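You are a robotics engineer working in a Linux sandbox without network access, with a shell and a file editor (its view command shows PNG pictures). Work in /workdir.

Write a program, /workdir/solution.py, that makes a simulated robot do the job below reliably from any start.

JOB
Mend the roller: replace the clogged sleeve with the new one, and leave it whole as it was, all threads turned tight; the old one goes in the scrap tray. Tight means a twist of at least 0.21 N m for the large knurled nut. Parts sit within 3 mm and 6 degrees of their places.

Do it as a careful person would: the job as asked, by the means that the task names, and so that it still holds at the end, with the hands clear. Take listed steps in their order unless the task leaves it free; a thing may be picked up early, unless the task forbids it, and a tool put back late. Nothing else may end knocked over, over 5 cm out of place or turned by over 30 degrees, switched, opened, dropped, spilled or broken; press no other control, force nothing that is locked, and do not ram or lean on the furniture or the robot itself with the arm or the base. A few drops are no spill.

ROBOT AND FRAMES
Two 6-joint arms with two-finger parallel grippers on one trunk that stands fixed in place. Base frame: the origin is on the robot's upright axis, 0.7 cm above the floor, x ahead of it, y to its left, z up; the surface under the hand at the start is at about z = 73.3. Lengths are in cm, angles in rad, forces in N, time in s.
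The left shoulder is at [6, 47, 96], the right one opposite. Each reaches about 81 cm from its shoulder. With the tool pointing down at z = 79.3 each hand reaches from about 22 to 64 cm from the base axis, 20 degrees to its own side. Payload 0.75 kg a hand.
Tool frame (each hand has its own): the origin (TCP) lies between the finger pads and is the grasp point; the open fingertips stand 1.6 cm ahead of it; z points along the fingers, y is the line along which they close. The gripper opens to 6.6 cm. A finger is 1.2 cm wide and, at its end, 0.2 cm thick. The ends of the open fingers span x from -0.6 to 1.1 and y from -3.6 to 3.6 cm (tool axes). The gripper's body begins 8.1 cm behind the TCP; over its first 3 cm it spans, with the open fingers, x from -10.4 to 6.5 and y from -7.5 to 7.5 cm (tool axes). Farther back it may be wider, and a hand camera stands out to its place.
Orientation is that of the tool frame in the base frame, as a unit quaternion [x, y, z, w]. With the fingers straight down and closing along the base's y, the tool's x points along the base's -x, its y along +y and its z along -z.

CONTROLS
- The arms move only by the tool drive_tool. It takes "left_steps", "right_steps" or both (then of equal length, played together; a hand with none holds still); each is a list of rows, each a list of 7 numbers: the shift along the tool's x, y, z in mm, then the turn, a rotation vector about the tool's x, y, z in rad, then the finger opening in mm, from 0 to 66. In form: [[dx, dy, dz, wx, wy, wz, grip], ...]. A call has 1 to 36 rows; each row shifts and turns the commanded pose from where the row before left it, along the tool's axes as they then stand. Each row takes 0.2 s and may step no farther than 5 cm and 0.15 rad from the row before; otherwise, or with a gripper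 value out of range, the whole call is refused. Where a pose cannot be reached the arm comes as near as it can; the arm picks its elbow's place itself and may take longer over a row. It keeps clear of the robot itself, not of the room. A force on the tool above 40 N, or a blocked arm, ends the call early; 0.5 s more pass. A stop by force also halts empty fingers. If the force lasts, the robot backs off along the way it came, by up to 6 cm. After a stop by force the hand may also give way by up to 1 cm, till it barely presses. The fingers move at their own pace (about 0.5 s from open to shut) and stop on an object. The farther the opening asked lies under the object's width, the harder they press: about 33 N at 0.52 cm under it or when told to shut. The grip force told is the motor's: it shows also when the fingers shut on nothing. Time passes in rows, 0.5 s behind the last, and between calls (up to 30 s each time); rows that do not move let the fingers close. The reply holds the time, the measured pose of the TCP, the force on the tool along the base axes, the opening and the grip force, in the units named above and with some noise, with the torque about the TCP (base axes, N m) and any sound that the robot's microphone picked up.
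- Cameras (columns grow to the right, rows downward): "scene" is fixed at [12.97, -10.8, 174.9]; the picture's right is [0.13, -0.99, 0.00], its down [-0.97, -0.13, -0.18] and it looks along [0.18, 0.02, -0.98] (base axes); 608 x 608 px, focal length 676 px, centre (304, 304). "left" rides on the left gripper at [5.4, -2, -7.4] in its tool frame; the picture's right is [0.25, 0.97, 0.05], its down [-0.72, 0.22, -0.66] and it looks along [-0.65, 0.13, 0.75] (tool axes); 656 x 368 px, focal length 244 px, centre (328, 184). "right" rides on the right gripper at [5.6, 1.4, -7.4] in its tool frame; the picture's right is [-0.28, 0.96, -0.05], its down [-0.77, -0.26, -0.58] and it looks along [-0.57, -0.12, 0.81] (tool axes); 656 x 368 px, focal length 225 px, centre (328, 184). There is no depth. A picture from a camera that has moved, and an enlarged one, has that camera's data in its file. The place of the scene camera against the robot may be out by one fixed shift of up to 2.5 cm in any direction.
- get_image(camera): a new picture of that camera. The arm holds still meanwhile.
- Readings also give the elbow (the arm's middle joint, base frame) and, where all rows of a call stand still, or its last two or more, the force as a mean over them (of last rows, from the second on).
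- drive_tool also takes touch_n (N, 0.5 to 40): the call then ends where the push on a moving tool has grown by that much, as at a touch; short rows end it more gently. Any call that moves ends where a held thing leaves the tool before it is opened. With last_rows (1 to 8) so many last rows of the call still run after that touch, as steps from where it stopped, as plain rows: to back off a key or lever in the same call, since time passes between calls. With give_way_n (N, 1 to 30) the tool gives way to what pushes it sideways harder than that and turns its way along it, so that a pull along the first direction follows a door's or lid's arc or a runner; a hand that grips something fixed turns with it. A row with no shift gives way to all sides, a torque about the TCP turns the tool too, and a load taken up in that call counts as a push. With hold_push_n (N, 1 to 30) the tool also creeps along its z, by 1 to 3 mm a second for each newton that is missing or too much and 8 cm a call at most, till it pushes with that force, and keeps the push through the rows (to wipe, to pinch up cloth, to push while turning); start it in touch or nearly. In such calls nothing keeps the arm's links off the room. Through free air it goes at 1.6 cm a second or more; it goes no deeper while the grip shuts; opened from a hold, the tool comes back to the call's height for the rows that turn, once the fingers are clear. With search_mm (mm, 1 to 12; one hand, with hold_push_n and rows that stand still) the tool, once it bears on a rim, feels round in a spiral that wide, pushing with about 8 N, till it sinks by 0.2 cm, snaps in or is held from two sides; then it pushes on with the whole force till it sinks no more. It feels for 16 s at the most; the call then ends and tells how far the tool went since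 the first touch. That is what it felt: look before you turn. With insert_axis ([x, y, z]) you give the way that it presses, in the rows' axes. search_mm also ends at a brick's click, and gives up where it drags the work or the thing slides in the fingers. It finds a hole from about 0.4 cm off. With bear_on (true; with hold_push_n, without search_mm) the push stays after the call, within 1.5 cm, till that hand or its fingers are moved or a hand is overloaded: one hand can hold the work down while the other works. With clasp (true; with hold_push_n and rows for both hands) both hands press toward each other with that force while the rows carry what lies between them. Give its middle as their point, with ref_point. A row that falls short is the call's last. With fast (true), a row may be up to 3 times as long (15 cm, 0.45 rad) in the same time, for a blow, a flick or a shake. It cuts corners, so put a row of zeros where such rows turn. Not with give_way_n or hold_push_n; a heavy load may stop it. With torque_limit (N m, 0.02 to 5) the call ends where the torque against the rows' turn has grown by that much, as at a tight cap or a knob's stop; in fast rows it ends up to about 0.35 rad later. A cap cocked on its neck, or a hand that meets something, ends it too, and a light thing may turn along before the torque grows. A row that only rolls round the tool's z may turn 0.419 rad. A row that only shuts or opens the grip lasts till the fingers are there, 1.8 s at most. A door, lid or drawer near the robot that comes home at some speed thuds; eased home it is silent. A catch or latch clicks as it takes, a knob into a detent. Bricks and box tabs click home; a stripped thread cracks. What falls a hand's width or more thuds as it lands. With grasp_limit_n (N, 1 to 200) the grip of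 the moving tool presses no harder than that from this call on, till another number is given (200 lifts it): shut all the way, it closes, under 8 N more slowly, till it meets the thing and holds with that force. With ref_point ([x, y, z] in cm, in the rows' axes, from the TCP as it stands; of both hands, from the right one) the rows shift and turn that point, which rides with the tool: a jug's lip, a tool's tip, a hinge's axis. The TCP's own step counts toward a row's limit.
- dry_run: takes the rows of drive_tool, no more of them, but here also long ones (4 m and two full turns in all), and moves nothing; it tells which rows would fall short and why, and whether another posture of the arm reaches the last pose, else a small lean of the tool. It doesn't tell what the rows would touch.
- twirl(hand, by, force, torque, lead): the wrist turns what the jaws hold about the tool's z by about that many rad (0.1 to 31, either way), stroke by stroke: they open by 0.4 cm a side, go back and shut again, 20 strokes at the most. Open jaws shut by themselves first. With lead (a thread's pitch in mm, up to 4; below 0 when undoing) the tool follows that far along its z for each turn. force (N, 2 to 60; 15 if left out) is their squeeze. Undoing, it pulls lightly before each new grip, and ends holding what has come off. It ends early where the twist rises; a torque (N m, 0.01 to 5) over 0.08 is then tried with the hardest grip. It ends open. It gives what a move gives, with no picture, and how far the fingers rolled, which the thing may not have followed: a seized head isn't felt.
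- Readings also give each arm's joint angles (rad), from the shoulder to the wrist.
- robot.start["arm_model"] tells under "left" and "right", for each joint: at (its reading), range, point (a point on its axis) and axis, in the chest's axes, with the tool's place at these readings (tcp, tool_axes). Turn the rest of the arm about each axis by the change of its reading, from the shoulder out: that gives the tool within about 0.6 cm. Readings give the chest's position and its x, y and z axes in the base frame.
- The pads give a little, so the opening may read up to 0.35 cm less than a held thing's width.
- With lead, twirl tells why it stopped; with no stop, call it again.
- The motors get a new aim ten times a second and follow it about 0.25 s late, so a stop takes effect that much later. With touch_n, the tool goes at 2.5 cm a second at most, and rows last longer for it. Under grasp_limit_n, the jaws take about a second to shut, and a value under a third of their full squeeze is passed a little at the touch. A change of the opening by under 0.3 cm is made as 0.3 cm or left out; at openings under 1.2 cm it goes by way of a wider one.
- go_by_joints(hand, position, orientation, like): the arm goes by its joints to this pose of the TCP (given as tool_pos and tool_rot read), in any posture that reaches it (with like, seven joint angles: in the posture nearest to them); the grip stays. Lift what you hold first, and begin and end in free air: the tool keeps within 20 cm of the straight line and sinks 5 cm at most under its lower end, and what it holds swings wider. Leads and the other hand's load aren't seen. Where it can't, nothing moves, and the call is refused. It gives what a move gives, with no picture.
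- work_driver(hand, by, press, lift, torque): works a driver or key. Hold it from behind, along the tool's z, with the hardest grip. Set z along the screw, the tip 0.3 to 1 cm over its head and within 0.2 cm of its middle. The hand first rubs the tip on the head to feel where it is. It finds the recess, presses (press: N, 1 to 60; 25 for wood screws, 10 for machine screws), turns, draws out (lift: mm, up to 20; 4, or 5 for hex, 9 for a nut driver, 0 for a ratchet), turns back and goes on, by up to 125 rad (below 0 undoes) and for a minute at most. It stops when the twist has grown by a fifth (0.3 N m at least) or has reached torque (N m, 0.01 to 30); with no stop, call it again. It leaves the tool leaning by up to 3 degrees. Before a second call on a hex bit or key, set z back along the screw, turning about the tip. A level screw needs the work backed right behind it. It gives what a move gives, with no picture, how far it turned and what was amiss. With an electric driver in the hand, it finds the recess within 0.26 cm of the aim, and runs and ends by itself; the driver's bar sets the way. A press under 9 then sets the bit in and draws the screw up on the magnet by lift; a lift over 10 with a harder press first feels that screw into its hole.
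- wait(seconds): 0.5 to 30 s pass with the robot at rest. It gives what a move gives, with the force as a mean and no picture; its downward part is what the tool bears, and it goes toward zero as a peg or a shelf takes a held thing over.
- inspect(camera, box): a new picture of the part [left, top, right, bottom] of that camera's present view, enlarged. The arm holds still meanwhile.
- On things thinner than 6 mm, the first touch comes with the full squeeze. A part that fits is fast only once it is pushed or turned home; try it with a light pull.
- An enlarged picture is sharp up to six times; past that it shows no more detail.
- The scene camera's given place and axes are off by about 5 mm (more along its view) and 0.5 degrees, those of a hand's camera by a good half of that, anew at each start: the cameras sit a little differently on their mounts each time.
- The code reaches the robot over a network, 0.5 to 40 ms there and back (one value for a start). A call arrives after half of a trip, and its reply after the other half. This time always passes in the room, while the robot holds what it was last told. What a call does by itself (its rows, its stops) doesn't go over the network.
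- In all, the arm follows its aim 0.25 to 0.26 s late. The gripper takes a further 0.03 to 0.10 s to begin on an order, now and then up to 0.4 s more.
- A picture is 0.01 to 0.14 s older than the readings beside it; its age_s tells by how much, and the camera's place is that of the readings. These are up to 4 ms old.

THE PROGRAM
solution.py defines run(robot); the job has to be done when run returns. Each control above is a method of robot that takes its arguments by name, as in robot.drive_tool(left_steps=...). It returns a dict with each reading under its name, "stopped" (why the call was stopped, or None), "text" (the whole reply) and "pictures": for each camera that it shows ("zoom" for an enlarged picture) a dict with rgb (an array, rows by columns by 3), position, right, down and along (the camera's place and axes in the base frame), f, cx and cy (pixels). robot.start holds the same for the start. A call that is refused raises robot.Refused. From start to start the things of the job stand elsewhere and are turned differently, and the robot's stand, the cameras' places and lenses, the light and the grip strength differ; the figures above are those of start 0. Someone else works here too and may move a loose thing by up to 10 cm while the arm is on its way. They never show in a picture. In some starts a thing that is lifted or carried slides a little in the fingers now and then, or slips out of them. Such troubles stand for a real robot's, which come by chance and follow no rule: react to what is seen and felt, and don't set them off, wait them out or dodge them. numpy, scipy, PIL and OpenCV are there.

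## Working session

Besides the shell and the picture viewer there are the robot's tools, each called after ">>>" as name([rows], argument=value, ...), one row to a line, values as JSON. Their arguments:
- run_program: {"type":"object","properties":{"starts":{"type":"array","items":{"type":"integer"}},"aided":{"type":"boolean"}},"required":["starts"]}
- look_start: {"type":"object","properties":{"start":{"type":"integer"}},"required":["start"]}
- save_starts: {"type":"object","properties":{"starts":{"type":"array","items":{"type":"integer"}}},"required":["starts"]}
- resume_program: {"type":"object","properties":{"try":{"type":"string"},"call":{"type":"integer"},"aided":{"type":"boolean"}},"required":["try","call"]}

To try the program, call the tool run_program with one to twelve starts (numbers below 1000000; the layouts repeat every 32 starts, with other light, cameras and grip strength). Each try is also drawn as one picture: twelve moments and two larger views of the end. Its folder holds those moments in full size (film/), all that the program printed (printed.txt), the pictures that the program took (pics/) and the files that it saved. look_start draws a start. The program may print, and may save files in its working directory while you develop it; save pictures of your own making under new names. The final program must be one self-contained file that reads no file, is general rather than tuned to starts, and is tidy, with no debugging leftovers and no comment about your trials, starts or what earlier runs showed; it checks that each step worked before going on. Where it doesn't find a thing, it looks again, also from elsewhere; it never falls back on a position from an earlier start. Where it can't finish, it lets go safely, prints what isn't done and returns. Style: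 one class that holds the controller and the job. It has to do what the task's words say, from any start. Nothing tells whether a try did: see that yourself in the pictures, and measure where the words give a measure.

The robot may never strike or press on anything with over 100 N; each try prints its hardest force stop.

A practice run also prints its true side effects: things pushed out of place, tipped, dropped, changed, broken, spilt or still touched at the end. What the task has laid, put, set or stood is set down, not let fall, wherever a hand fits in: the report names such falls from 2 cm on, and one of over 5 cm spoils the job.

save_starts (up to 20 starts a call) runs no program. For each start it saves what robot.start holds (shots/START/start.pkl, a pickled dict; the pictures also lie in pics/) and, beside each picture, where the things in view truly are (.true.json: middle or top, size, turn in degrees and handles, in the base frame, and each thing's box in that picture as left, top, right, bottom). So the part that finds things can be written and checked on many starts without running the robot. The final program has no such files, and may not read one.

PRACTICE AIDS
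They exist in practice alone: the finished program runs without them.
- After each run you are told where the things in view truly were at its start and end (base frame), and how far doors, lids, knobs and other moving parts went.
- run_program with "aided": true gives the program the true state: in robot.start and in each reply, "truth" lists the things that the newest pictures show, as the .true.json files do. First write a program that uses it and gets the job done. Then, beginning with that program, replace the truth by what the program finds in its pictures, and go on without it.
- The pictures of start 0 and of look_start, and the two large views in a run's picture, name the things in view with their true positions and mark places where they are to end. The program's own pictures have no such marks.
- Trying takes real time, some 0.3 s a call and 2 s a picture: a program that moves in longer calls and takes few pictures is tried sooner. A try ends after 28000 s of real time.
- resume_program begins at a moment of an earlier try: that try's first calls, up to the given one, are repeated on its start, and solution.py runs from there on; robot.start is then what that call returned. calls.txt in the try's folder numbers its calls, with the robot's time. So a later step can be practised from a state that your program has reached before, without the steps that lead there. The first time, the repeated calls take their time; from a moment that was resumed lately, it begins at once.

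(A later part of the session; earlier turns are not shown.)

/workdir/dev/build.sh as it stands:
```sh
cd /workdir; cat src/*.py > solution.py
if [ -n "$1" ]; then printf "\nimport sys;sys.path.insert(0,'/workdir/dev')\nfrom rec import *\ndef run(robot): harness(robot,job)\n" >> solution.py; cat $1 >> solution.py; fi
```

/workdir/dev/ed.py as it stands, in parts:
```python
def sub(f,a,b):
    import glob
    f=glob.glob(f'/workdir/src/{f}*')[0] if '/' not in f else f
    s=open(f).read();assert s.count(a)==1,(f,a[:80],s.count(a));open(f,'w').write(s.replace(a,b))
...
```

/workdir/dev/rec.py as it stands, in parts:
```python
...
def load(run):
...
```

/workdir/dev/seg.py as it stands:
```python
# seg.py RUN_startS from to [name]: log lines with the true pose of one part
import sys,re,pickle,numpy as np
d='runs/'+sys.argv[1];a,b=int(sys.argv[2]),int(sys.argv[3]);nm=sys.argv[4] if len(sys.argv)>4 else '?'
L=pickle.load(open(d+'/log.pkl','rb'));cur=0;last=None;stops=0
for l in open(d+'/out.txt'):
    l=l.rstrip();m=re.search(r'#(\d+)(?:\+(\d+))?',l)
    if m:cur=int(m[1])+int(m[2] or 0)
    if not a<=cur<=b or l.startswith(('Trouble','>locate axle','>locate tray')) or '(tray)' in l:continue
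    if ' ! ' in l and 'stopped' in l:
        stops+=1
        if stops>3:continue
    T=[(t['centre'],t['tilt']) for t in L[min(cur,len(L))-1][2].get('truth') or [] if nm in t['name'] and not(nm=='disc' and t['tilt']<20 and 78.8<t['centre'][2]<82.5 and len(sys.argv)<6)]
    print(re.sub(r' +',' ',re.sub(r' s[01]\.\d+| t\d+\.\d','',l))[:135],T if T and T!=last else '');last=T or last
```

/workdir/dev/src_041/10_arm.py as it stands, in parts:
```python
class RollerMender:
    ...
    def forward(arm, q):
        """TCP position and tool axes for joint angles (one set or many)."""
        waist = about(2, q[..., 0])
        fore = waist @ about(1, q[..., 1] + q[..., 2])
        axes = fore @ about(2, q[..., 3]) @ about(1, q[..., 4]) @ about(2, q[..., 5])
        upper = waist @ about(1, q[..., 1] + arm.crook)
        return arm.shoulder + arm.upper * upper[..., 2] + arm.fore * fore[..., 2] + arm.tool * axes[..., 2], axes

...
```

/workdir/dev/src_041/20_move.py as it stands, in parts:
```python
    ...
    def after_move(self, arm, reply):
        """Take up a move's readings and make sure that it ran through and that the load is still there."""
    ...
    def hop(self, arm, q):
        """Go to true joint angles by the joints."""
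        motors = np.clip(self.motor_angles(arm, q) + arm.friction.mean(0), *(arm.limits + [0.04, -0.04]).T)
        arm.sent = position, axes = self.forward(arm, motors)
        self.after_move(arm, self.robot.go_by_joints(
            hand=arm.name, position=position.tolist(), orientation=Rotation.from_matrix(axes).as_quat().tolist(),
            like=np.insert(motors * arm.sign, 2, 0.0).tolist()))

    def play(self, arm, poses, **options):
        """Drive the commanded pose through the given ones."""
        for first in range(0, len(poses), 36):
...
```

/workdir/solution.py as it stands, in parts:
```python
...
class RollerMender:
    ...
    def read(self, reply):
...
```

>>> run_program(starts=[104,113,120,131], aided=true)

```text
start 104: the program ran to its end; ended at 1151 s after 973 calls; force stops 0; side effects: none; picture: runs/045_start104/film.png
truly, at the start (base frame, cm): blue end disc middle [37.2, 1.3, 80.8], turned -88.0 degrees; new sleeve middle [43.4, -23.2, 80.7], turned -2.0 degrees; blue end disc middle [37.2, 1.3, 90.6], turned -88.0 degrees; steel bush middle [37.2, 1.3, 92.4], turned -88.0 degrees; large knurled nut middle [37.2, 1.3, 94.2], turned -105.0 degrees; black tip cap middle [37.2, 1.3, 96.3], turned -88.0 degrees; clogged sleeve middle [37.2, 1.3, 85.7], turned -88.0 degrees; scrap top [30.0, -14.7, 76.0], turned 165.0 degrees; paint roller frame middle [36.9, 9.2, 86.0], turned -88.0 degrees; scrap tray middle [30.0, -14.7, 76.8], turned 165.0 degrees; roller job board middle [32.1, -2.0, 75.2], turned -93.0 degrees
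truly, at the end (base frame, cm): blue end disc middle [36.8, 1.4, 80.8], turned -89.0 degrees; new sleeve middle [43.4, -23.2, 80.7], turned -2.0 degrees; blue end disc middle [28.4, 5.3, 76.7], turned -88.0 degrees; steel bush middle [38.1, -4.1, 76.2], turned -94.0 degrees; large knurled nut middle [31.2, -0.7, 76.8], turned -120.0 degrees; black tip cap middle [33.9, -3.7, 76.6], turned -46.0 degrees; clogged sleeve middle [30.0, -14.6, 81.0], turned -68.0 degrees; scrap top [30.0, -14.7, 76.0], turned 165.0 degrees; paint roller frame middle [36.6, 9.1, 86.0], turned -89.0 degrees; roller leaflet middle [66.0, -0.8, 88.0], turned -81.0 degrees; roller job board middle [32.1, -2.0, 75.2], turned -93.0 degrees
park: the cap slipped out of the fingers #99
park: the nut slipped out of the fingers #361
park: the bush slipped out of the fingers #460
park: the disc slipped out of the fingers #565
scrap: the old sleeve slipped out of the fingers #664
ALL PARKED

start 113: the program ran to its end; ended at 1049 s after 809 calls; force stops 0; side effects: none; picture: runs/045_start113/film.png
truly, at the start (base frame, cm): new sleeve middle [52.1, 4.9, 79.7], turned -149.0 degrees; blue end disc middle [40.7, 7.5, 90.4], turned -103.0 degrees; steel bush middle [40.7, 7.5, 92.2], turned -103.0 degrees; large knurled nut middle [40.7, 7.5, 94.0], turned -127.0 degrees; black tip cap middle [40.7, 7.5, 96.4], turned -103.0 degrees; clogged sleeve middle [40.7, 7.5, 85.1], turned -103.0 degrees; scrap top [41.7, -20.6, 74.7], turned -110.0 degrees; paint roller frame middle [42.6, 15.6, 85.4], turned -103.0 degrees; roller job board middle [37.8, 5.4, 73.9], turned -97.0 degrees; scrap tray middle [41.7, -20.6, 75.5], turned -110.0 degrees
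truly, at the end (base frame, cm): blue end disc middle [40.7, 7.6, 79.8], turned -104.0 degrees; new sleeve middle [52.1, 4.9, 79.7], turned -149.0 degrees; blue end disc middle [34.3, 14.0, 75.5], turned -104.0 degrees; steel bush middle [33.7, 9.9, 75.0], turned -109.0 degrees; large knurled nut middle [33.9, -1.5, 75.4], turned -157.0 degrees; black tip cap middle [29.7, -10.1, 75.4], turned 52.0 degrees; clogged sleeve middle [42.1, -16.2, 80.1], turned -107.0 degrees; scrap top [41.7, -20.6, 74.7], turned -110.0 degrees; scrap tray middle [41.7, -20.6, 75.5], turned -110.0 degrees; roller job board middle [37.8, 5.4, 73.9], turned -97.0 degrees; paint roller frame middle [42.6, 15.6, 85.4], turned -104.0 degrees
park: the cap slipped out of the fingers #97
park: the nut slipped out of the fingers #458
park: the bush slipped out of the fingers #557
park: the disc slipped out of the fingers #660
scrap: the old sleeve slipped out of the fingers #764
ALL PARKED

start 120: the program ran to its end; ended at 1288 s after 1061 calls; force stops 0; side effects: none; picture: runs/045_start120/film.png
truly, at the start (base frame, cm): blue end disc middle [42.5, 7.9, 80.5], turned -54.0 degrees; new sleeve middle [57.9, 4.2, 80.4], turned -79.0 degrees; blue end disc middle [42.5, 7.9, 91.0], turned -54.0 degrees; steel bush middle [42.5, 7.9, 92.8], turned -54.0 degrees; large knurled nut middle [42.5, 7.9, 94.5], turned -54.0 degrees; black tip cap middle [42.5, 7.9, 97.0], turned -54.0 degrees; clogged sleeve middle [42.5, 7.9, 85.7], turned -54.0 degrees; scrap top [49.0, -10.8, 75.4], turned 132.0 degrees; paint roller frame middle [37.6, 14.6, 86.0], turned -54.0 degrees; roller job board middle [40.5, 5.9, 74.6], turned -43.0 degrees; scrap tray middle [49.0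, -10.8, 76.2], turned 132.0 degrees; roller leaflet middle [55.4, 35.1, 87.5], turned -40.0 degrees
truly, at the end (base frame, cm): blue end disc middle [42.5, 7.9, 80.5], turned -45.0 degrees; new sleeve middle [58.9, 4.2, 80.4], turned -82.0 degrees; blue end disc middle [30.8, 2.1, 76.2], turned -54.0 degrees; steel bush middle [30.3, 7.2, 75.7], turned -54.0 degrees; large knurled nut middle [36.6, -0.9, 76.1], turned 119.0 degrees; black tip cap middle [34.2, 3.2, 76.1], turned -56.0 degrees; clogged sleeve middle [49.0, -12.0, 80.8], turned -20.0 degrees; scrap top [48.8, -12.0, 75.4], turned 139.0 degrees; scrap tray middle [48.8, -12.0, 76.2], turned 139.0 degrees; roller job board middle [40.5, 5.9, 74.6], turned -43.0 degrees; roller leaflet middle [55.4, 35.1, 87.5], turned -40.0 degrees
park: the cap slipped out of the fingers #93
park: the nut slipped out of the fingers #333
park: the bush slipped out of the fingers #433
park: the disc slipped out of the fingers #540
scrap: the old sleeve slipped out of the fingers #693
scrap: the old sleeve sits askew in the fingers #860
free_hand: it found no way there; nothing moved #879
free_hand: it found no way there; nothing moved #880
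ALL PARKED

start 131: the program ran to its end; ended at 4158 s after 3674 calls; force stops 0; side effects: none; picture: runs/045_start131/film.png
truly, at the start (base frame, cm): blue end disc middle [40.6, 3.8, 80.5], turned -85.0 degrees; new sleeve middle [49.3, -3.4, 80.4], turned 74.0 degrees; blue end disc middle [40.6, 3.8, 90.6], turned -85.0 degrees; steel bush middle [40.6, 3.8, 92.4], turned -85.0 degrees; large knurled nut middle [40.6, 3.8, 94.0], turned -85.0 degrees; black tip cap middle [40.6, 3.8, 96.4], turned -85.0 degrees; clogged sleeve middle [40.6, 3.8, 85.6], turned -85.0 degrees; scrap top [36.3, -14.7, 75.6], turned -93.0 degrees; paint roller frame middle [39.9, 11.8, 85.8], turned -85.0 degrees; roller job board middle [35.6, 1.8, 74.8], turned -92.0 degrees; scrap tray middle [36.3, -14.7, 76.4], turned -93.0 degrees
truly, at the end (base frame, cm): blue end disc middle [41.2, 3.8, 80.5], turned -83.0 degrees; new sleeve middle [49.3, -3.4, 80.4], turned 74.0 degrees; blue end disc middle [41.2, 3.8, 90.6], turned -83.0 degrees; black tip cap middle [29.5, 2.1, 76.2], turned -83.0 degrees; clogged sleeve middle [41.2, 3.8, 85.6], turned -83.0 degrees; scrap top [36.3, -14.7, 75.6], turned -93.0 degrees
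park: the cap slipped out of the fingers #107
park: the nut slipped out of the fingers #327
park: the bush slipped out of the fingers #471
locate: the bush is nowhere in sight #668
locate: the bush is nowhere in sight #834
locate: the bush is nowhere in sight #1001
locate: the bush is nowhere in sight #1167
locate: the bush is nowhere in sight #1333
locate: the bush is nowhere in sight #1498
locate: the bush is nowhere in sight #1664
locate: the bush is nowhere in sight #1833
locate: the bush is nowhere in sight #2002
locate: the bush is nowhere in sight #2168
locate: the bush is nowhere in sight #2335
locate: the bush is nowhere in sight #2501
locate: the bush is nowhere in sight #2668
locate: the bush is nowhere in sight #2837
locate: the bush is nowhere in sight #3003
locate: the bush is nowhere in sight #3171
locate: the bush is nowhere in sight #3338
locate: the bush is nowhere in sight #3504
locate: the bush is nowhere in sight #3671
```

```bash
cd /workdir; python3 dev/seg.py 045_start120 690 1000 "clogged" | grep -v choose_spot | sed 's/<function.*>//' | head -70; echo; python3 - <<'E'
import pickle
L=pickle.load(open('/workdir/runs/045_start131/log.pkl','rb'))
for nm in('bush','nut'):
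    last=None
    for i,(n,k,d) in enumerate(L):
        T=[(t['centre'],t['tilt']) for t in d.get('truth') or [] if nm in t['name']]
        if T and T!=last and i>300:print(nm,i,T);last=T
E
```

```text
 accept 0.36 (old sleeve) 0.15 =True #691+0 d[0.2 0.7 0.3] [([42.5, 8.0, 104.3], 2)]
 check_hold right = #689+2 d[-0.8 0.5 0.6] tilt[-0.1 -0.5 0.2] 
DROP old sleeve [46.54 -1.49 98.43] 
 ! 692 885.1 heard: thud 
scrap RAISED the old sleeve slipped out of the fingers 
>free_hand #694 [([52.7, 5.0, 77.8], 90)]
 accept 0.27 (axle lower disc stand) 0.12 =True #713+0 d[ 0.1 -0.3 0. ] 
>locate old sleeve #729 
 >is_on_axle old sleeve #729 
 accept 0.01 (old sleeve) 0.18 =False #744+0 d[ -37.7 92.2 -184.7] 
 >recognise old sleeve [46.51 -1.63 74.85] #744 
 accept 0.03 (old sleeve) 0.23 =False #759+0 d[ -15.9 1.7 -237.2] 
 >search old sleeve #759 
 >recognise old sleeve [52.5 1.8 74.85] #817 
 accept 0.35 (old sleeve) 0.23 =True #833+0 d[ 70.2 122.1 -207.5] 
>scrap #833 
 choose_grip old sleeve  =(9.51 (right ([6.94 0. 4.83]))) #833+0 
 choose_grip old sleeve  =(9.51 (right ([6.94 0. 4.83]))) #833+0 
 accept 0.30 (old sleeve) 0.18 =True #839+0 d[-1.9 -1.4 3.4] 
 settle right [50.42 -0.21 81.01] 0.15 = #839+1 e[ 1.1 -0.7 -0.8] F[-10. -8. 5.] w6.59 
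 accept 0.28 (old sleeve) 0.18 =True #842+0 d[-0.4 -0.3 0.9] 
 settle right [52.48 2.11 78.51] = #842+2 e[ 0.4 -0.2 -1.2] F[ 9. 7. -4.] w6.59 
 press right [52.48 2.11 77.91] 5 =-0.01 #844+3 e[-0.6 0.2 -0.1] F[-8. -8. 4.] w6.59 
 shut_fingers right old sleeve = #847+2 w5.51 33N [([52.8, 5.1, 77.9], 90)]
 accept 0.17 (old sleeve) 0.15 =True #852+0 d[-4.9 6.8 9.5] [([53.2, 4.9, 79.7], 115)]
 check_hold right = #850+2 d[11.4 -0.1 -5.1] tilt[0. 7.8 0. ] 
 accept 0.13 (old sleeve) 0.15 =False #861+0 d[10.1 -7.9 0.1] [([50.2, -11.8, 86.1], 155)]
 check_hold RAISED the old sleeve sits askew in the fingers 
scrap RAISED the old sleeve sits askew in the fingers 
>free_hand #861 
 press right [ 49.1 -10.39 91.09] 12.50 1.00 =-0.27 #861+18 e[ 0.3 -0. 2.7] F[-1. -2. -5.] w5.51 [([50.2, -11.9, 88.4], 154)]
free_hand RAISED it found no way there; nothing moved 
Traceback (most recent call last): 
 File "/workdir/dev/spy.py", line 19, in g 
 try:o=f(m,*a,**k) 
 ~^^^^^^^^^^ 
 File "solution.py", line 1471, in free_hand 
 self.put_aside(arm) 
 ~~~~~~~~~~~~~~^^^^^ 
 File "solution.py", line 1226, in put_aside 
 self.lower(arm, *self.hover(arm, *place), 3.0) 
 ~~~~~~~~~~^^^^^^^^^^^^^ 
 File "solution.py", line 1533, in hover 
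 return hv(m,arm,foot,rise,axes) 
 File "solution.py", line 1190, in hover 
 self.travel(arm, self.inverse(arm, position + rise * UP, axes)) 
 ~~~~~~~~~~~^^^^^^^^^^^^^^^^^^^^^^^^^^^^^^^^^^^^^^^^^^^^^^^^^^^^ 
 File "solution.py", line 537, in travel 
 self.hop(arm, q[np.searchsorted(progress, mark)]) 
 ~~~~~~~~^^^^^^^^^^^^^^^^^^^^^^^^^^^^^^^^^^^^^^^^^ 
 File "solution.py", line 327, in hop 
 self.after_move(arm, self.robot.go_by_joints( 
 ~~~~~~~~~~~~~~~~~~~~~~~^ 
 File "/workdir/dev/rec.py", line 16, in g 
 d=f(**k);s.log.append((n,k,d));s.note(d) 
Refused: it found no way there; nothing moved 
>free_hand #880 [([45.4, -15.5, 87.3], 153)]
 press right [ 46.12 -13.53 92.49] 12.50 1.00 =-5.65 #880+1 e[-54.2 -11.2 56.5] F[ 8. 14. -1.] w5.48 [([40.1, -16.8, 95.0], 152)]
free_hand RAISED it found no way there; nothing moved 
Traceback (most recent call last): 
 File "/workdir/dev/spy.py", line 19, in g 

bush 301 [([41.2, 3.8, 92.4], 0)]
bush 452 [([41.1, 3.7, 92.4], 0)]
bush 454 [([41.1, 3.7, 92.8], 0)]
bush 455 [([41.3, 3.7, 93.1], 1)]
bush 456 [([41.2, 3.8, 93.3], 0)]
bush 457 [([41.2, 3.7, 93.4], 1)]
bush 458 [([41.2, 3.8, 94.0], 0)]
bush 459 [([41.1, 3.7, 94.7], 0)]
bush 460 [([41.2, 3.8, 95.1], 0)]
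bush 461 [([41.2, 3.8, 95.6], 0)]
bush 462 [([41.2, 3.8, 96.2], 0)]
bush 463 [([41.2, 3.8, 96.6], 0)]
bush 464 [([41.2, 3.8, 97.5], 0)]
bush 465 [([41.1, 3.9, 98.0], 0)]
bush 466 [([41.2, 3.7, 98.2], 1)]
bush 469 [([34.8, 11.3, 98.4], 0)]
bush 470 [([17.0, 16.3, 74.9], 0)]
nut 301 [([41.2, 3.7, 94.9], 0)]
nut 307 [([41.2, 3.7, 95.3], 0)]
nut 308 [([41.2, 3.8, 95.4], 0)]
nut 309 [([41.2, 3.8, 95.5], 0)]
nut 310 [([41.2, 3.8, 95.6], 0)]
nut 312 [([41.2, 3.7, 96.1], 0)]
nut 314 [([41.2, 3.7, 96.0], 0)]
nut 315 [([41.3, 3.7, 96.6], 1)]
nut 316 [([41.2, 3.8, 97.2], 0)]
nut 317 [([41.2, 3.8, 97.5], 0)]
nut 318 [([41.1, 3.8, 97.9], 0)]
nut 319 [([41.2, 3.8, 98.5], 0)]
nut 320 [([41.1, 3.8, 98.8], 0)]
nut 321 [([41.2, 3.7, 99.4], 0)]
nut 322 [([41.3, 3.6, 99.6], 0)]
nut 325 [([32.9, 8.0, 99.7], 0)]
nut 326 [([32.5, 9.0, 76.5], 51)]
nut 327 [([32.5, 9.0, 76.5], 50)]
nut 410 [([32.6, 9.0, 76.5], 51)]
nut 412 [([32.4, 9.2, 80.5], 50)]
nut 415 [([29.1, 8.0, 86.3], 50)]
nut 416 [([26.5, 9.3, 88.1], 22)]
nut 417 [([28.2, 9.8, 82.8], 5)]
nut 418 [([29.0, 9.7, 80.9], 0)]
nut 421 [([29.3, 9.9, 77.5], 0)]
nut 422 [([29.3, 9.7, 77.7], 1)]
nut 423 [([29.3, 9.9, 77.5], 0)]
nut 424 [([29.3, 9.8, 77.2], 0)]
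nut 425 [([29.3, 9.8, 76.9], 0)]
nut 426 [([29.3, 9.9, 76.5], 1)]
nut 427 [([29.2, 10.0, 76.3], 1)]
nut 429 [([29.2, 10.0, 76.3], 0)]
nut 432 [([29.3, 10.0, 76.3], 0)]
nut 433 [([29.2, 10.0, 76.3], 0)]
```

```bash
cd /workdir; python3 dev/seg.py 045_start120 880 1100 "clogged" | grep -v "choose_spot\|File\|~~\|\^^" | sed 's/<function.*>//' | grep "#" | cut -c1-160| head -60; python3 - <<'E'
import pickle,numpy as np
L=pickle.load(open('/workdir/runs/045_start120/log.pkl','rb'))
for i in range(850,895):
    n,k,d=L[i]
    if n=='go_by_joints':print(i,np.round(k['position'],1),np.round(k['like'],2),d['right_wrist_force'])
for nm in('frame','scrap tray','new sl'):
    last=None
    for i,(n,k,d) in enumerate(L):
        T=[(t['centre'],t.get('turn',t.get('yaw'))) for t in d.get('truth') or [] if nm in t['name']]
        if T and (last is None or np.abs(np.subtract(T[0][0],last[0][0])).max()>.35):print(nm,i,T);last=T
E
```

```text
>free_hand #880 [([45.4, -15.5, 87.3], 153)]
 press right [ 46.12 -13.53 92.49] 12.50 1.00 =-5.65 #880+1 e[-54.2 -11.2 56.5] F[ 8. 14. -1.] w5.48 [([40.1, -16.8, 95.0], 152)]
>free_hand #881 
 press right [ 40.7 -14.65 100.14] 12.50 1.00 =-1.40 #881+1 e[-42.4 39.5 14. ] F[ -8. -18. -4.] w5.48 [([36.1, -12.9, 98.4], 152)]
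 settle right [37.73 -6.61 86.97] 0.20 = #886+2 e[ 0.6 1. -1.5] F[-7. -3. 2.] w5.48 [([36.0, -5.4, 83.7], 156)]
 press right [37.73 -6.61 80.67] 7.50 =4.66 #888+8 e[ 1. -1. 46.6] F[-5. -6. 16.] w5.48 [([36.0, -5.6, 82.2], 155)]
 accept 0.27 (axle lower disc stand) 0.12 =True #916+0 d[-0.1 0.3 0.3] [([39.1, -7.5, 79.4], 109)]
 >search tray #931 
>locate old sleeve #989 
 >is_on_axle old sleeve #989 
 >recognise old sleeve [37.44 -6.41 74.85] #989 
 accept 0.32 (old sleeve) 0.23 =True #1004+0 d[ 59.2 -43. 47.8] 
>scrap #1004 
 choose_grip old sleeve  =(2.44 (right ([-6.24 -0. 4.83]))) #1004+0 
 choose_grip old sleeve  =(2.10 (right ([-6.44 -0. 4.5 ]))) #1004+0 
 accept 0.31 (old sleeve) 0.18 =True #1011+0 d[-0.9 -0.8 -0.4] 
 settle right [34.97 -3.63 82.03] 0.15 = #1011+2 e[ 0.1 -0.7 -0.4] F[-1. -2. -5.] w6.59 
 accept 0.30 (old sleeve) 0.18 =True #1015+0 d[-0.7 0.5 0.1] 
 settle right [37.45 -5.71 79.66] = #1015+1 e[-0. 0.1 -1. ] F[0. 3. 3.] w6.59 
 press right [37.45 -5.71 79.06] 5 =0.07 #1016+1 e[0.2 0.3 0.7] F[ -4. -15. 3.] w6.59 
 shut_fingers right old sleeve = #1017+2 w5.56 33N [([39.2, -7.5, 79.4], 109)]
 accept 0.30 (old sleeve) 0.15 =True #1022+0 d[ 0.6 -0.9 0.6] [([39.0, -7.6, 82.9], 108)]
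 check_hold right = #1020+2 d[-1. -0.3 0.6] tilt[-0. 0.2 0. ] 
 accept 0.31 (old sleeve) 0.15 =True #1030+0 d[ 0.4 -0.1 1. ] [([48.4, -12.0, 85.6], 1)]
 check_hold right = #1028+2 d[ 0.7 0. -0.4] tilt[-0. -0.2 0.1] 
 settle right [ 49.6 -12.49 84.71] 0.20 = #1030+2 e[-0.5 0.3 -0.1] F[-1. -1. -5.] w5.56 [([48.7, -12.0, 82.4], 0)]
 press right [ 49.6 -12.49 81.21] 7.50 =1.89 #1032+9 e[ 0.9 0.8 18.9] F[ 1. -0. 14.] w5.56 [([48.9, -12.0, 80.8], 0)]
 accept 0.37 (old sleeve) 0.18 =True #1047+0 d[0.2 0.8 0.2] [([49.0, -12.0, 80.8], 0)]
>put_on new sleeve #1060 
852 [51.8 -0.9 83.3] [0.78 0.82 0.   1.2  0.05 0.49 2.15] [3.7, 4.3, -2.9]
853 [51.2 -3.3 84.7] [ 0.79  0.77  0.    1.19 -0.09  0.66  2.13] [8.9, 9.3, -3.5]
854 [50.8 -5.8 87.2] [ 0.8   0.72  0.    1.17 -0.25  0.85  2.1 ] [1.9, -0.3, -6.1]
855 [50.8 -8.5 91.1] [ 0.85  0.69  0.    1.11 -0.47  1.07  2.07] [2.1, -0.2, -6.8]
856 [ 50.1 -10.6  93.8] [ 0.97  0.79  0.    1.01 -0.92  1.41  1.99] [-9.6, -13.7, -0.3]
857 [ 49.5 -10.8  91.9] [ 1.    0.87  0.    1.   -1.04  1.49  1.97] [-3.6, -6.7, 1.5]
858 [ 49.1 -11.   90.3] [ 1.02  0.92  0.    1.   -1.1   1.53  1.96] [-5.9, -9.4, 1.7]
879 [ 46.1 -14.5  92.8] [ 0.95  0.76  0.    1.05 -0.78  1.62  1.32] [10.1, 16.0, -4.6]
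882 [ 35.5 -13.3  98. ] [ 0.9   0.59  0.    1.02 -0.12  1.88 -0.01] [-10.1, -12.9, -4.3]
883 [ 35.4 -10.9  93.2] [ 0.66  0.7   0.    1.09  0.56  1.78 -1.2 ] [-13.0, -8.8, -1.0]
884 [37.1 -8.2 91.4] [ 0.58  0.83  0.    1.09  0.91  1.73 -1.84] [-13.1, -7.6, 2.3]
885 [38.1 -6.8 90.5] [ 0.56  0.89  0.    1.08  1.05  1.7  -2.11] [-6.9, -4.0, 2.1]
frame 0 [([37.6, 14.6, 86.0], -54.0)]
scrap tray 0 [([49.0, -10.8, 76.2], 132.0)]
scrap tray 854 [([48.9, -11.3, 76.2], 135.0)]
scrap tray 855 [([48.8, -12.0, 76.2], 139.0)]
new sl 0 [([57.9, 4.2, 80.4], -79.0)]
new sl 692 [([58.5, 4.1, 80.4], -81.0)]
new sl 849 [([58.9, 4.2, 80.4], -82.0)]
```

```bash
cd /workdir/dev; python3 - <<'E'
from ed import *
sub('20','''        arm.sent = position, axes = self.forward(arm, motors)
        self.after_move(arm, self.robot.go_by_joints(
            hand=arm.name, position=position.tolist(), orientation=Rotation.from_matrix(axes).as_quat().tolist(),
            like=np.insert(motors * arm.sign, 2, 0.0).tolist()))
''','''        position, axes = self.forward(arm, motors)
        reply = self.robot.go_by_joints(
            hand=arm.name, position=position.tolist(), orientation=Rotation.from_matrix(axes).as_quat().tolist(),
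            like=np.insert(motors * arm.sign, 2, 0.0).tolist())
        arm.sent = position, axes
        self.after_move(arm, reply)
''')
E
grep -n "\.sent" ../src/*.py | cut -c1-150; cat ../src/30_camera.py | head -32; sed -n 1,24p ../src/40_survey.py; sh build.sh dev/jm.py
```

```text
../src/20_move.py:8:            arm.sent = self.forward(arm, arm.q)
../src/20_move.py:23:        arm.sent = position, axes
../src/20_move.py:29:            rows, (position, axes) = [], arm.sent
../src/20_move.py:36:            arm.sent = position, axes
../src/20_move.py:84:        self.play(arm, [arm.sent] * 2, grasp_limit_n=200)
../src/20_move.py:91:            self.play(arm, [arm.sent], grasp_limit_n=force)
../src/60_job.py:201:        position, axes = arm.sent
    # ------------------------------------------------------------------ cameras

    @staticmethod
    def camera_pose(picture):
        axes = np.array([picture["right"], picture["down"], picture["along"]]).T
        return np.array(picture["position"], float), Rotation.from_matrix(axes).as_matrix()

    def snap(self, arm, point=None, radius=0.0):
        """Take a picture with a hand's camera, enlarged around a point if one is given."""
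        self.read(self.robot.wait(seconds=0.5))
        if point is None:
            return self.make_view(arm, self.robot.get_image(camera=arm.name)["pictures"][arm.name])
        view = self.make_view(arm, self.robot.start["pictures"][arm.name])
        view.q = arm.q
        self.locate_views([view])
        size = np.array(view.rgb.shape[1::-1])
        half = size * np.clip(view.focal * radius / length(point - view.place) / size[1], 0.1, 0.49)
        centre = project(view, point).clip(half, size - half)
        reply = self.robot.inspect(camera=arm.name, box=np.rint([*centre - half, *centre + half]).tolist())
        return self.make_view(arm, reply["pictures"]["zoom"])

    def make_view(self, arm, picture):
        place, camera = self.camera_pose(picture)
        axes = camera @ arm.mount[1].T
        view = SimpleNamespace(
            arm=arm, q=self.inverse(arm, place - axes @ arm.mount[0], axes), width=arm.width,
            rgb=np.ascontiguousarray(picture["rgb"], np.uint8), focal=picture["f"],
            centre=np.array([picture["cx"], picture["cy"]]) - 0.5, blurred={})
        self.locate_views([view])
        return view

    def locate_views(self, views):
    # ------------------------------------------------------------------ survey and calibration

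    def rest_pose(self, arm):
        return self.inverse(arm, arm.shoulder + [24, 4 * arm.side, 18], attitude(0.0))

    def survey(self, scatter):
        """Picture the bench from many postures of each arm, which are shifted by up to scatter."""
        stations = [(30, 22, 0.0, 0.0, 0.0), (31, 20, 0.9, 0.45, 1.0), (23, 10, -1.0, 0.45, -1.5),
                    (27, 0, 0.0, 0.1, 1.4), (28, 8, -0.4, 0.7, 2.0), (34, 10, 0.0, 0.2, -0.6),
                    (44, 22, 0.0, 0.1, -1.5), (40, 16, 0.5, 0.7, -1.85)]
        views = []
        for arm in self.arms:
            self.hop(arm, self.rest_pose(arm))
        for arm in self.arms:
            for x, y, swing, lean, roll in stations:
                position = np.array([x, y * arm.side, self.table + 32]) + scatter * self.random.uniform([-1, -1, 0], 1)
                axes = attitude(self.heading(arm, position) - swing * arm.side, lean, -roll * arm.side)
                self.hop(arm, self.inverse(arm, position, axes))
                views.append(self.snap(arm))
            self.hop(arm, self.rest_pose(arm))
        return views

    def texture(self, view):
        """Fine detail of the bench from above, freed of light and shade, and where it is valid."""
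```

>>> run_program(starts=[143,139,112,135,138,107], aided=true)

```text
start 143: the program ran to its end; ended at 1106 s after 931 calls; force stops 0; side effects: none; picture: runs/046_start143/film.png
truly, at the start (base frame, cm): blue end disc middle [39.1, -0.3, 80.9], turned -81.0 degrees; new sleeve middle [45.1, -21.4, 80.8], turned -49.0 degrees; blue end disc middle [39.1, -0.3, 91.1], turned -81.0 degrees; steel bush middle [39.1, -0.3, 92.9], turned -81.0 degrees; large knurled nut middle [39.1, -0.3, 94.7], turned 174.0 degrees; black tip cap middle [39.1, -0.3, 97.0], turned -81.0 degrees; clogged sleeve middle [39.1, -0.3, 86.0], turned -81.0 degrees; scrap top [30.1, -16.7, 76.0], turned 99.0 degrees; scrap tray middle [30.1, -16.7, 76.7], turned 99.0 degrees; paint roller frame middle [37.8, 7.7, 86.3], turned -81.0 degrees; roller job board middle [36.4, 0.5, 75.1], turned -86.0 degrees
truly, at the end (base frame, cm): blue end disc middle [39.1, -0.3, 80.9], turned -80.0 degrees; new sleeve middle [39.1, -0.2, 86.0], turned -20.0 degrees; blue end disc middle [39.1, -0.3, 91.1], turned -81.0 degrees; steel bush middle [39.2, -0.4, 92.9], turned -84.0 degrees; large knurled nut middle [39.1, -0.3, 94.6], turned 12.0 degrees; black tip cap middle [39.1, -0.3, 97.0], turned -80.0 degrees; clogged sleeve middle [29.6, -17.0, 81.2], turned -95.0 degrees; scrap top [30.1, -16.6, 76.0], turned 99.0 degrees
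END True 0

start 139: the program ran to its end; ended at 1056 s after 874 calls; force stops 0; side effects: none; picture: runs/046_start139/film.png
truly, at the start (base frame, cm): new sleeve middle [45.0, -20.4, 79.9], turned 101.0 degrees; blue end disc middle [35.7, 1.0, 90.2], turned -86.0 degrees; steel bush middle [35.7, 1.0, 92.0], turned -86.0 degrees; large knurled nut middle [35.7, 1.0, 93.8], turned -119.0 degrees; black tip cap middle [35.7, 1.0, 96.2], turned -86.0 degrees; clogged sleeve middle [35.7, 1.0, 85.1], turned -86.0 degrees; scrap top [32.3, -13.9, 75.0], turned 148.0 degrees; paint roller frame middle [35.2, 9.1, 85.4], turned -86.0 degrees; scrap tray middle [32.3, -13.9, 75.9], turned 148.0 degrees; roller job board middle [32.4, -2.7, 74.2], turned -86.0 degrees
truly, at the end (base frame, cm): blue end disc middle [35.5, 1.2, 80.0], turned -86.0 degrees; new sleeve middle [35.6, 1.2, 85.1], turned 123.0 degrees; blue end disc middle [35.6, 1.2, 90.2], turned -87.0 degrees; steel bush middle [35.5, 1.2, 92.0], turned -85.0 degrees; large knurled nut middle [35.5, 1.1, 93.7], turned 105.0 degrees; black tip cap middle [35.5, 1.1, 96.2], turned 145.0 degrees; clogged sleeve middle [32.2, -14.0, 80.3], turned -86.0 degrees; scrap top [32.3, -13.8, 75.0], turned 148.0 degrees
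END True 0

start 112: the program ran to its end; ended at 1316 s after 1036 calls; force stops 0; side effects: none; picture: runs/046_start112/film.png
truly, at the start (base frame, cm): blue end disc middle [51.0, 14.8, 81.0], turned -68.0 degrees; new sleeve middle [52.7, -0.1, 80.9], turned -61.0 degrees; blue end disc middle [51.0, 14.8, 91.6], turned -68.0 degrees; steel bush middle [51.0, 14.8, 93.5], turned -68.0 degrees; large knurled nut middle [51.0, 14.8, 95.2], turned -68.0 degrees; black tip cap middle [51.0, 14.8, 97.7], turned -68.0 degrees; clogged sleeve middle [51.0, 14.8, 86.3], turned -68.0 degrees; scrap top [37.3, -4.8, 75.9], turned 105.0 degrees; paint roller frame middle [47.8, 22.5, 86.6], turned -68.0 degrees; roller job board middle [45.2, 13.2, 75.1], turned -87.0 degrees
truly, at the end (base frame, cm): blue end disc middle [51.0, 14.7, 81.0], turned -69.0 degrees; new sleeve middle [51.0, 14.7, 86.3], turned -61.0 degrees; blue end disc middle [51.0, 14.7, 91.6], turned 3.0 degrees; steel bush middle [51.0, 14.7, 93.4], turned -47.0 degrees; large knurled nut middle [50.9, 14.7, 95.2], turned 4.0 degrees; black tip cap middle [50.9, 14.7, 97.7], turned -66.0 degrees; clogged sleeve middle [37.3, -4.8, 81.3], turned -100.0 degrees; scrap top [37.3, -4.8, 75.9], turned 105.0 degrees
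look_over: the roller, its board, the new sleeve and the tray are not all in sight #52
END True 1

start 135: the program ran to its end; ended at 1096 s after 905 calls; force stops 0; side effects: none; picture: runs/046_start135/film.png
truly, at the start (base frame, cm): blue end disc middle [41.8, -2.3, 79.3], turned -95.0 degrees; new sleeve middle [49.9, -32.0, 79.2], turned 159.0 degrees; blue end disc middle [41.8, -2.3, 89.1], turned -95.0 degrees; steel bush middle [41.8, -2.3, 90.8], turned -95.0 degrees; large knurled nut middle [41.8, -2.3, 92.4], turned -95.0 degrees; black tip cap middle [41.8, -2.3, 94.8], turned -95.0 degrees; clogged sleeve middle [41.8, -2.3, 84.2], turned -95.0 degrees; scrap top [28.0, -28.6, 74.6], turned -80.0 degrees; scrap tray middle [28.0, -28.6, 75.4], turned -80.0 degrees; paint roller frame middle [42.5, 5.4, 84.5], turned -95.0 degrees; roller job board middle [37.7, -7.1, 73.8], turned -89.0 degrees
truly, at the end (base frame, cm): blue end disc middle [41.8, -2.3, 79.3], turned -96.0 degrees; new sleeve middle [41.8, -2.2, 84.2], turned -171.0 degrees; blue end disc middle [41.8, -2.3, 89.1], turned -95.0 degrees; steel bush middle [41.7, -2.3, 90.8], turned -104.0 degrees; large knurled nut middle [41.8, -2.3, 92.4], turned -141.0 degrees; black tip cap middle [41.8, -2.3, 94.8], turned -104.0 degrees; clogged sleeve middle [28.1, -28.6, 79.6], turned -125.0 degrees; scrap top [28.1, -28.5, 74.6], turned -80.0 degrees
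END True 0

start 138: the program ran to its end; ended at 1196 s after 1032 calls; force stops 0; side effects: none; picture: runs/046_start138/film.png
truly, at the start (base frame, cm): blue end disc middle [46.7, 10.9, 80.7], turned -77.0 degrees; new sleeve middle [54.3, -9.5, 80.6], turned -96.0 degrees; blue end disc middle [46.7, 10.9, 91.1], turned -77.0 degrees; steel bush middle [46.7, 10.9, 93.0], turned -77.0 degrees; large knurled nut middle [46.7, 10.9, 94.7], turned -77.0 degrees; black tip cap middle [46.7, 10.9, 97.2], turned -77.0 degrees; clogged sleeve middle [46.7, 10.9, 85.9], turned -77.0 degrees; scrap top [33.6, -12.5, 75.7], turned 91.0 degrees; paint roller frame middle [44.9, 19.0, 86.2], turned -77.0 degrees; scrap tray middle [33.6, -12.5, 76.5], turned 91.0 degrees; roller job board middle [41.0, 6.3, 74.8], turned -88.0 degrees
truly, at the end (base frame, cm): blue end disc middle [46.6, 10.8, 80.7], turned -85.0 degrees; new sleeve middle [46.5, 10.8, 85.9], turned -148.0 degrees; blue end disc middle [46.6, 10.7, 91.1], turned -86.0 degrees; steel bush middle [46.6, 10.8, 92.9], turned -69.0 degrees; large knurled nut middle [46.6, 10.8, 94.6], turned -34.0 degrees; black tip cap middle [46.6, 10.8, 97.2], turned -72.0 degrees; clogged sleeve middle [33.7, -12.7, 81.0], turned -102.0 degrees; scrap top [33.6, -12.5, 75.7], turned 91.0 degrees
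END True 0

start 107: the program ran to its end; ended at 1575 s after 1327 calls; force stops 0; side effects: none; picture: runs/046_start107/film.png
truly, at the start (base frame, cm): blue end disc middle [35.7, 1.0, 80.0], turned -86.0 degrees; new sleeve middle [45.0, -20.4, 79.9], turned 101.0 degrees; blue end disc middle [35.7, 1.0, 90.2], turned -86.0 degrees; steel bush middle [35.7, 1.0, 92.0], turned -86.0 degrees; large knurled nut middle [35.7, 1.0, 93.8], turned -119.0 degrees; black tip cap middle [35.7, 1.0, 96.2], turned -86.0 degrees; clogged sleeve middle [35.7, 1.0, 85.1], turned -86.0 degrees; scrap top [32.3, -13.9, 75.0], turned 148.0 degrees; paint roller frame middle [35.2, 9.1, 85.4], turned -86.0 degrees; scrap tray middle [32.3, -13.9, 75.9], turned 148.0 degrees; roller job board middle [32.4, -2.7, 74.2], turned -86.0 degrees
truly, at the end (base frame, cm): blue end disc middle [35.6, 1.3, 80.0], turned -87.0 degrees; new sleeve middle [35.7, 1.4, 85.1], turned 123.0 degrees; blue end disc middle [35.6, 1.3, 90.2], turned -77.0 degrees; steel bush middle [35.7, 1.3, 92.0], turned -84.0 degrees; large knurled nut middle [35.6, 1.3, 93.7], turned -36.0 degrees; black tip cap middle [35.6, 1.3, 96.2], turned 151.0 degrees; clogged sleeve middle [32.0, -14.2, 80.3], turned -87.0 degrees; scrap top [32.2, -14.0, 75.0], turned 147.0 degrees
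put_on: the nut is not where it was #815
END True 1
```

```bash
cd /workdir; sh dev/build.sh; rm -rf dev/src_046; cp -r src dev/src_046; cp solution.py dev/final_047.py; python3 -m py_compile solution.py; python3 -m pyflakes solution.py 2>&1 | head; awk 'length>120' solution.py | wc -l; wc -l solution.py; grep -n "open(\|pickle\|truth\|print(\|import\|sleep" solution.py; python3 - <<'E'
import re,ast
s=open('/workdir/solution.py').read()
for n in ast.walk(ast.parse(s)):
    if isinstance(n,ast.FunctionDef) and len(re.findall(r'\b'+n.name+r'\b',s))<2:print('unused',n.name)
for c in re.findall(r'^([A-Z_]+) =',s,re.M):
    if len(re.findall(r'\b'+c+r'\b',s))<2:print('unused',c)
print(s.count('\nclass '))
E
grep -n "#" solution.py | grep -v "# ---" | cut -c1-170
```

```text
python3.13: No module named pyflakes
0
1519 solution.py
2:from collections import Counter
3:from copy import copy
4:from itertools import combinations, product, zip_longest
5:from types import SimpleNamespace
7:import cv2
8:import numpy as np
9:from scipy.linalg import block_diag
10:from scipy.optimize import least_squares
11:from scipy.spatial.transform import Rotation
1498:            print(f"Trouble: {trouble}.")
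1504:                return print("The roller is mended, and the old sleeve is in the scrap tray.")
1515:        print("Not done:", ", ".join(undone) or "draw the hands back")
unused run
unused __init__
1
15:# One finger in tool axes, y counted from its pad: the three edges of its outline, and its hull.
20:# Balls that cover a finger and the rest of the hand: x, y, z in tool axes, radius.
26:# Joints, from the waist out: stiffness in N cm per rad, and how far the command leads going down and going up.
30:DECK_EDGE = np.array([18.5, 84.3])  # x and z up to which the robot keeps its hands off its own base
32:# Round things at their usual size: profile as (radius, height), radius of the bore, height of the seat.
44:# Level rectangles: half length, half width, height.
46:# The room that the tray and the roller's stand with the handle take up, as boxes: middle, half size.
49:# Where a part is gripped: height on the part, and how far that lies ahead of the TCP.
52:# Hues as log(red / green) and log(blue / green).
216:        self.stack = ["old sleeve", *ORDER[1:]]  # what is on the axle
217:        self.fitted = []  # what has been put back and felt to be home
218:        self.doubtful = []  # things whose place has to be checked
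221:        self.active = None  # the arm over the board
222:        self.part = None  # what it is busy with
297:            miss = reply[arm.name + "_tool_pos"] - self.forward(arm, q)[0]  # told more finely than the angles
481:            change = 2 * max(self.setbacks[part.name] - 1, 0) * self.random.uniform()  # vary a grip that keeps failing
```

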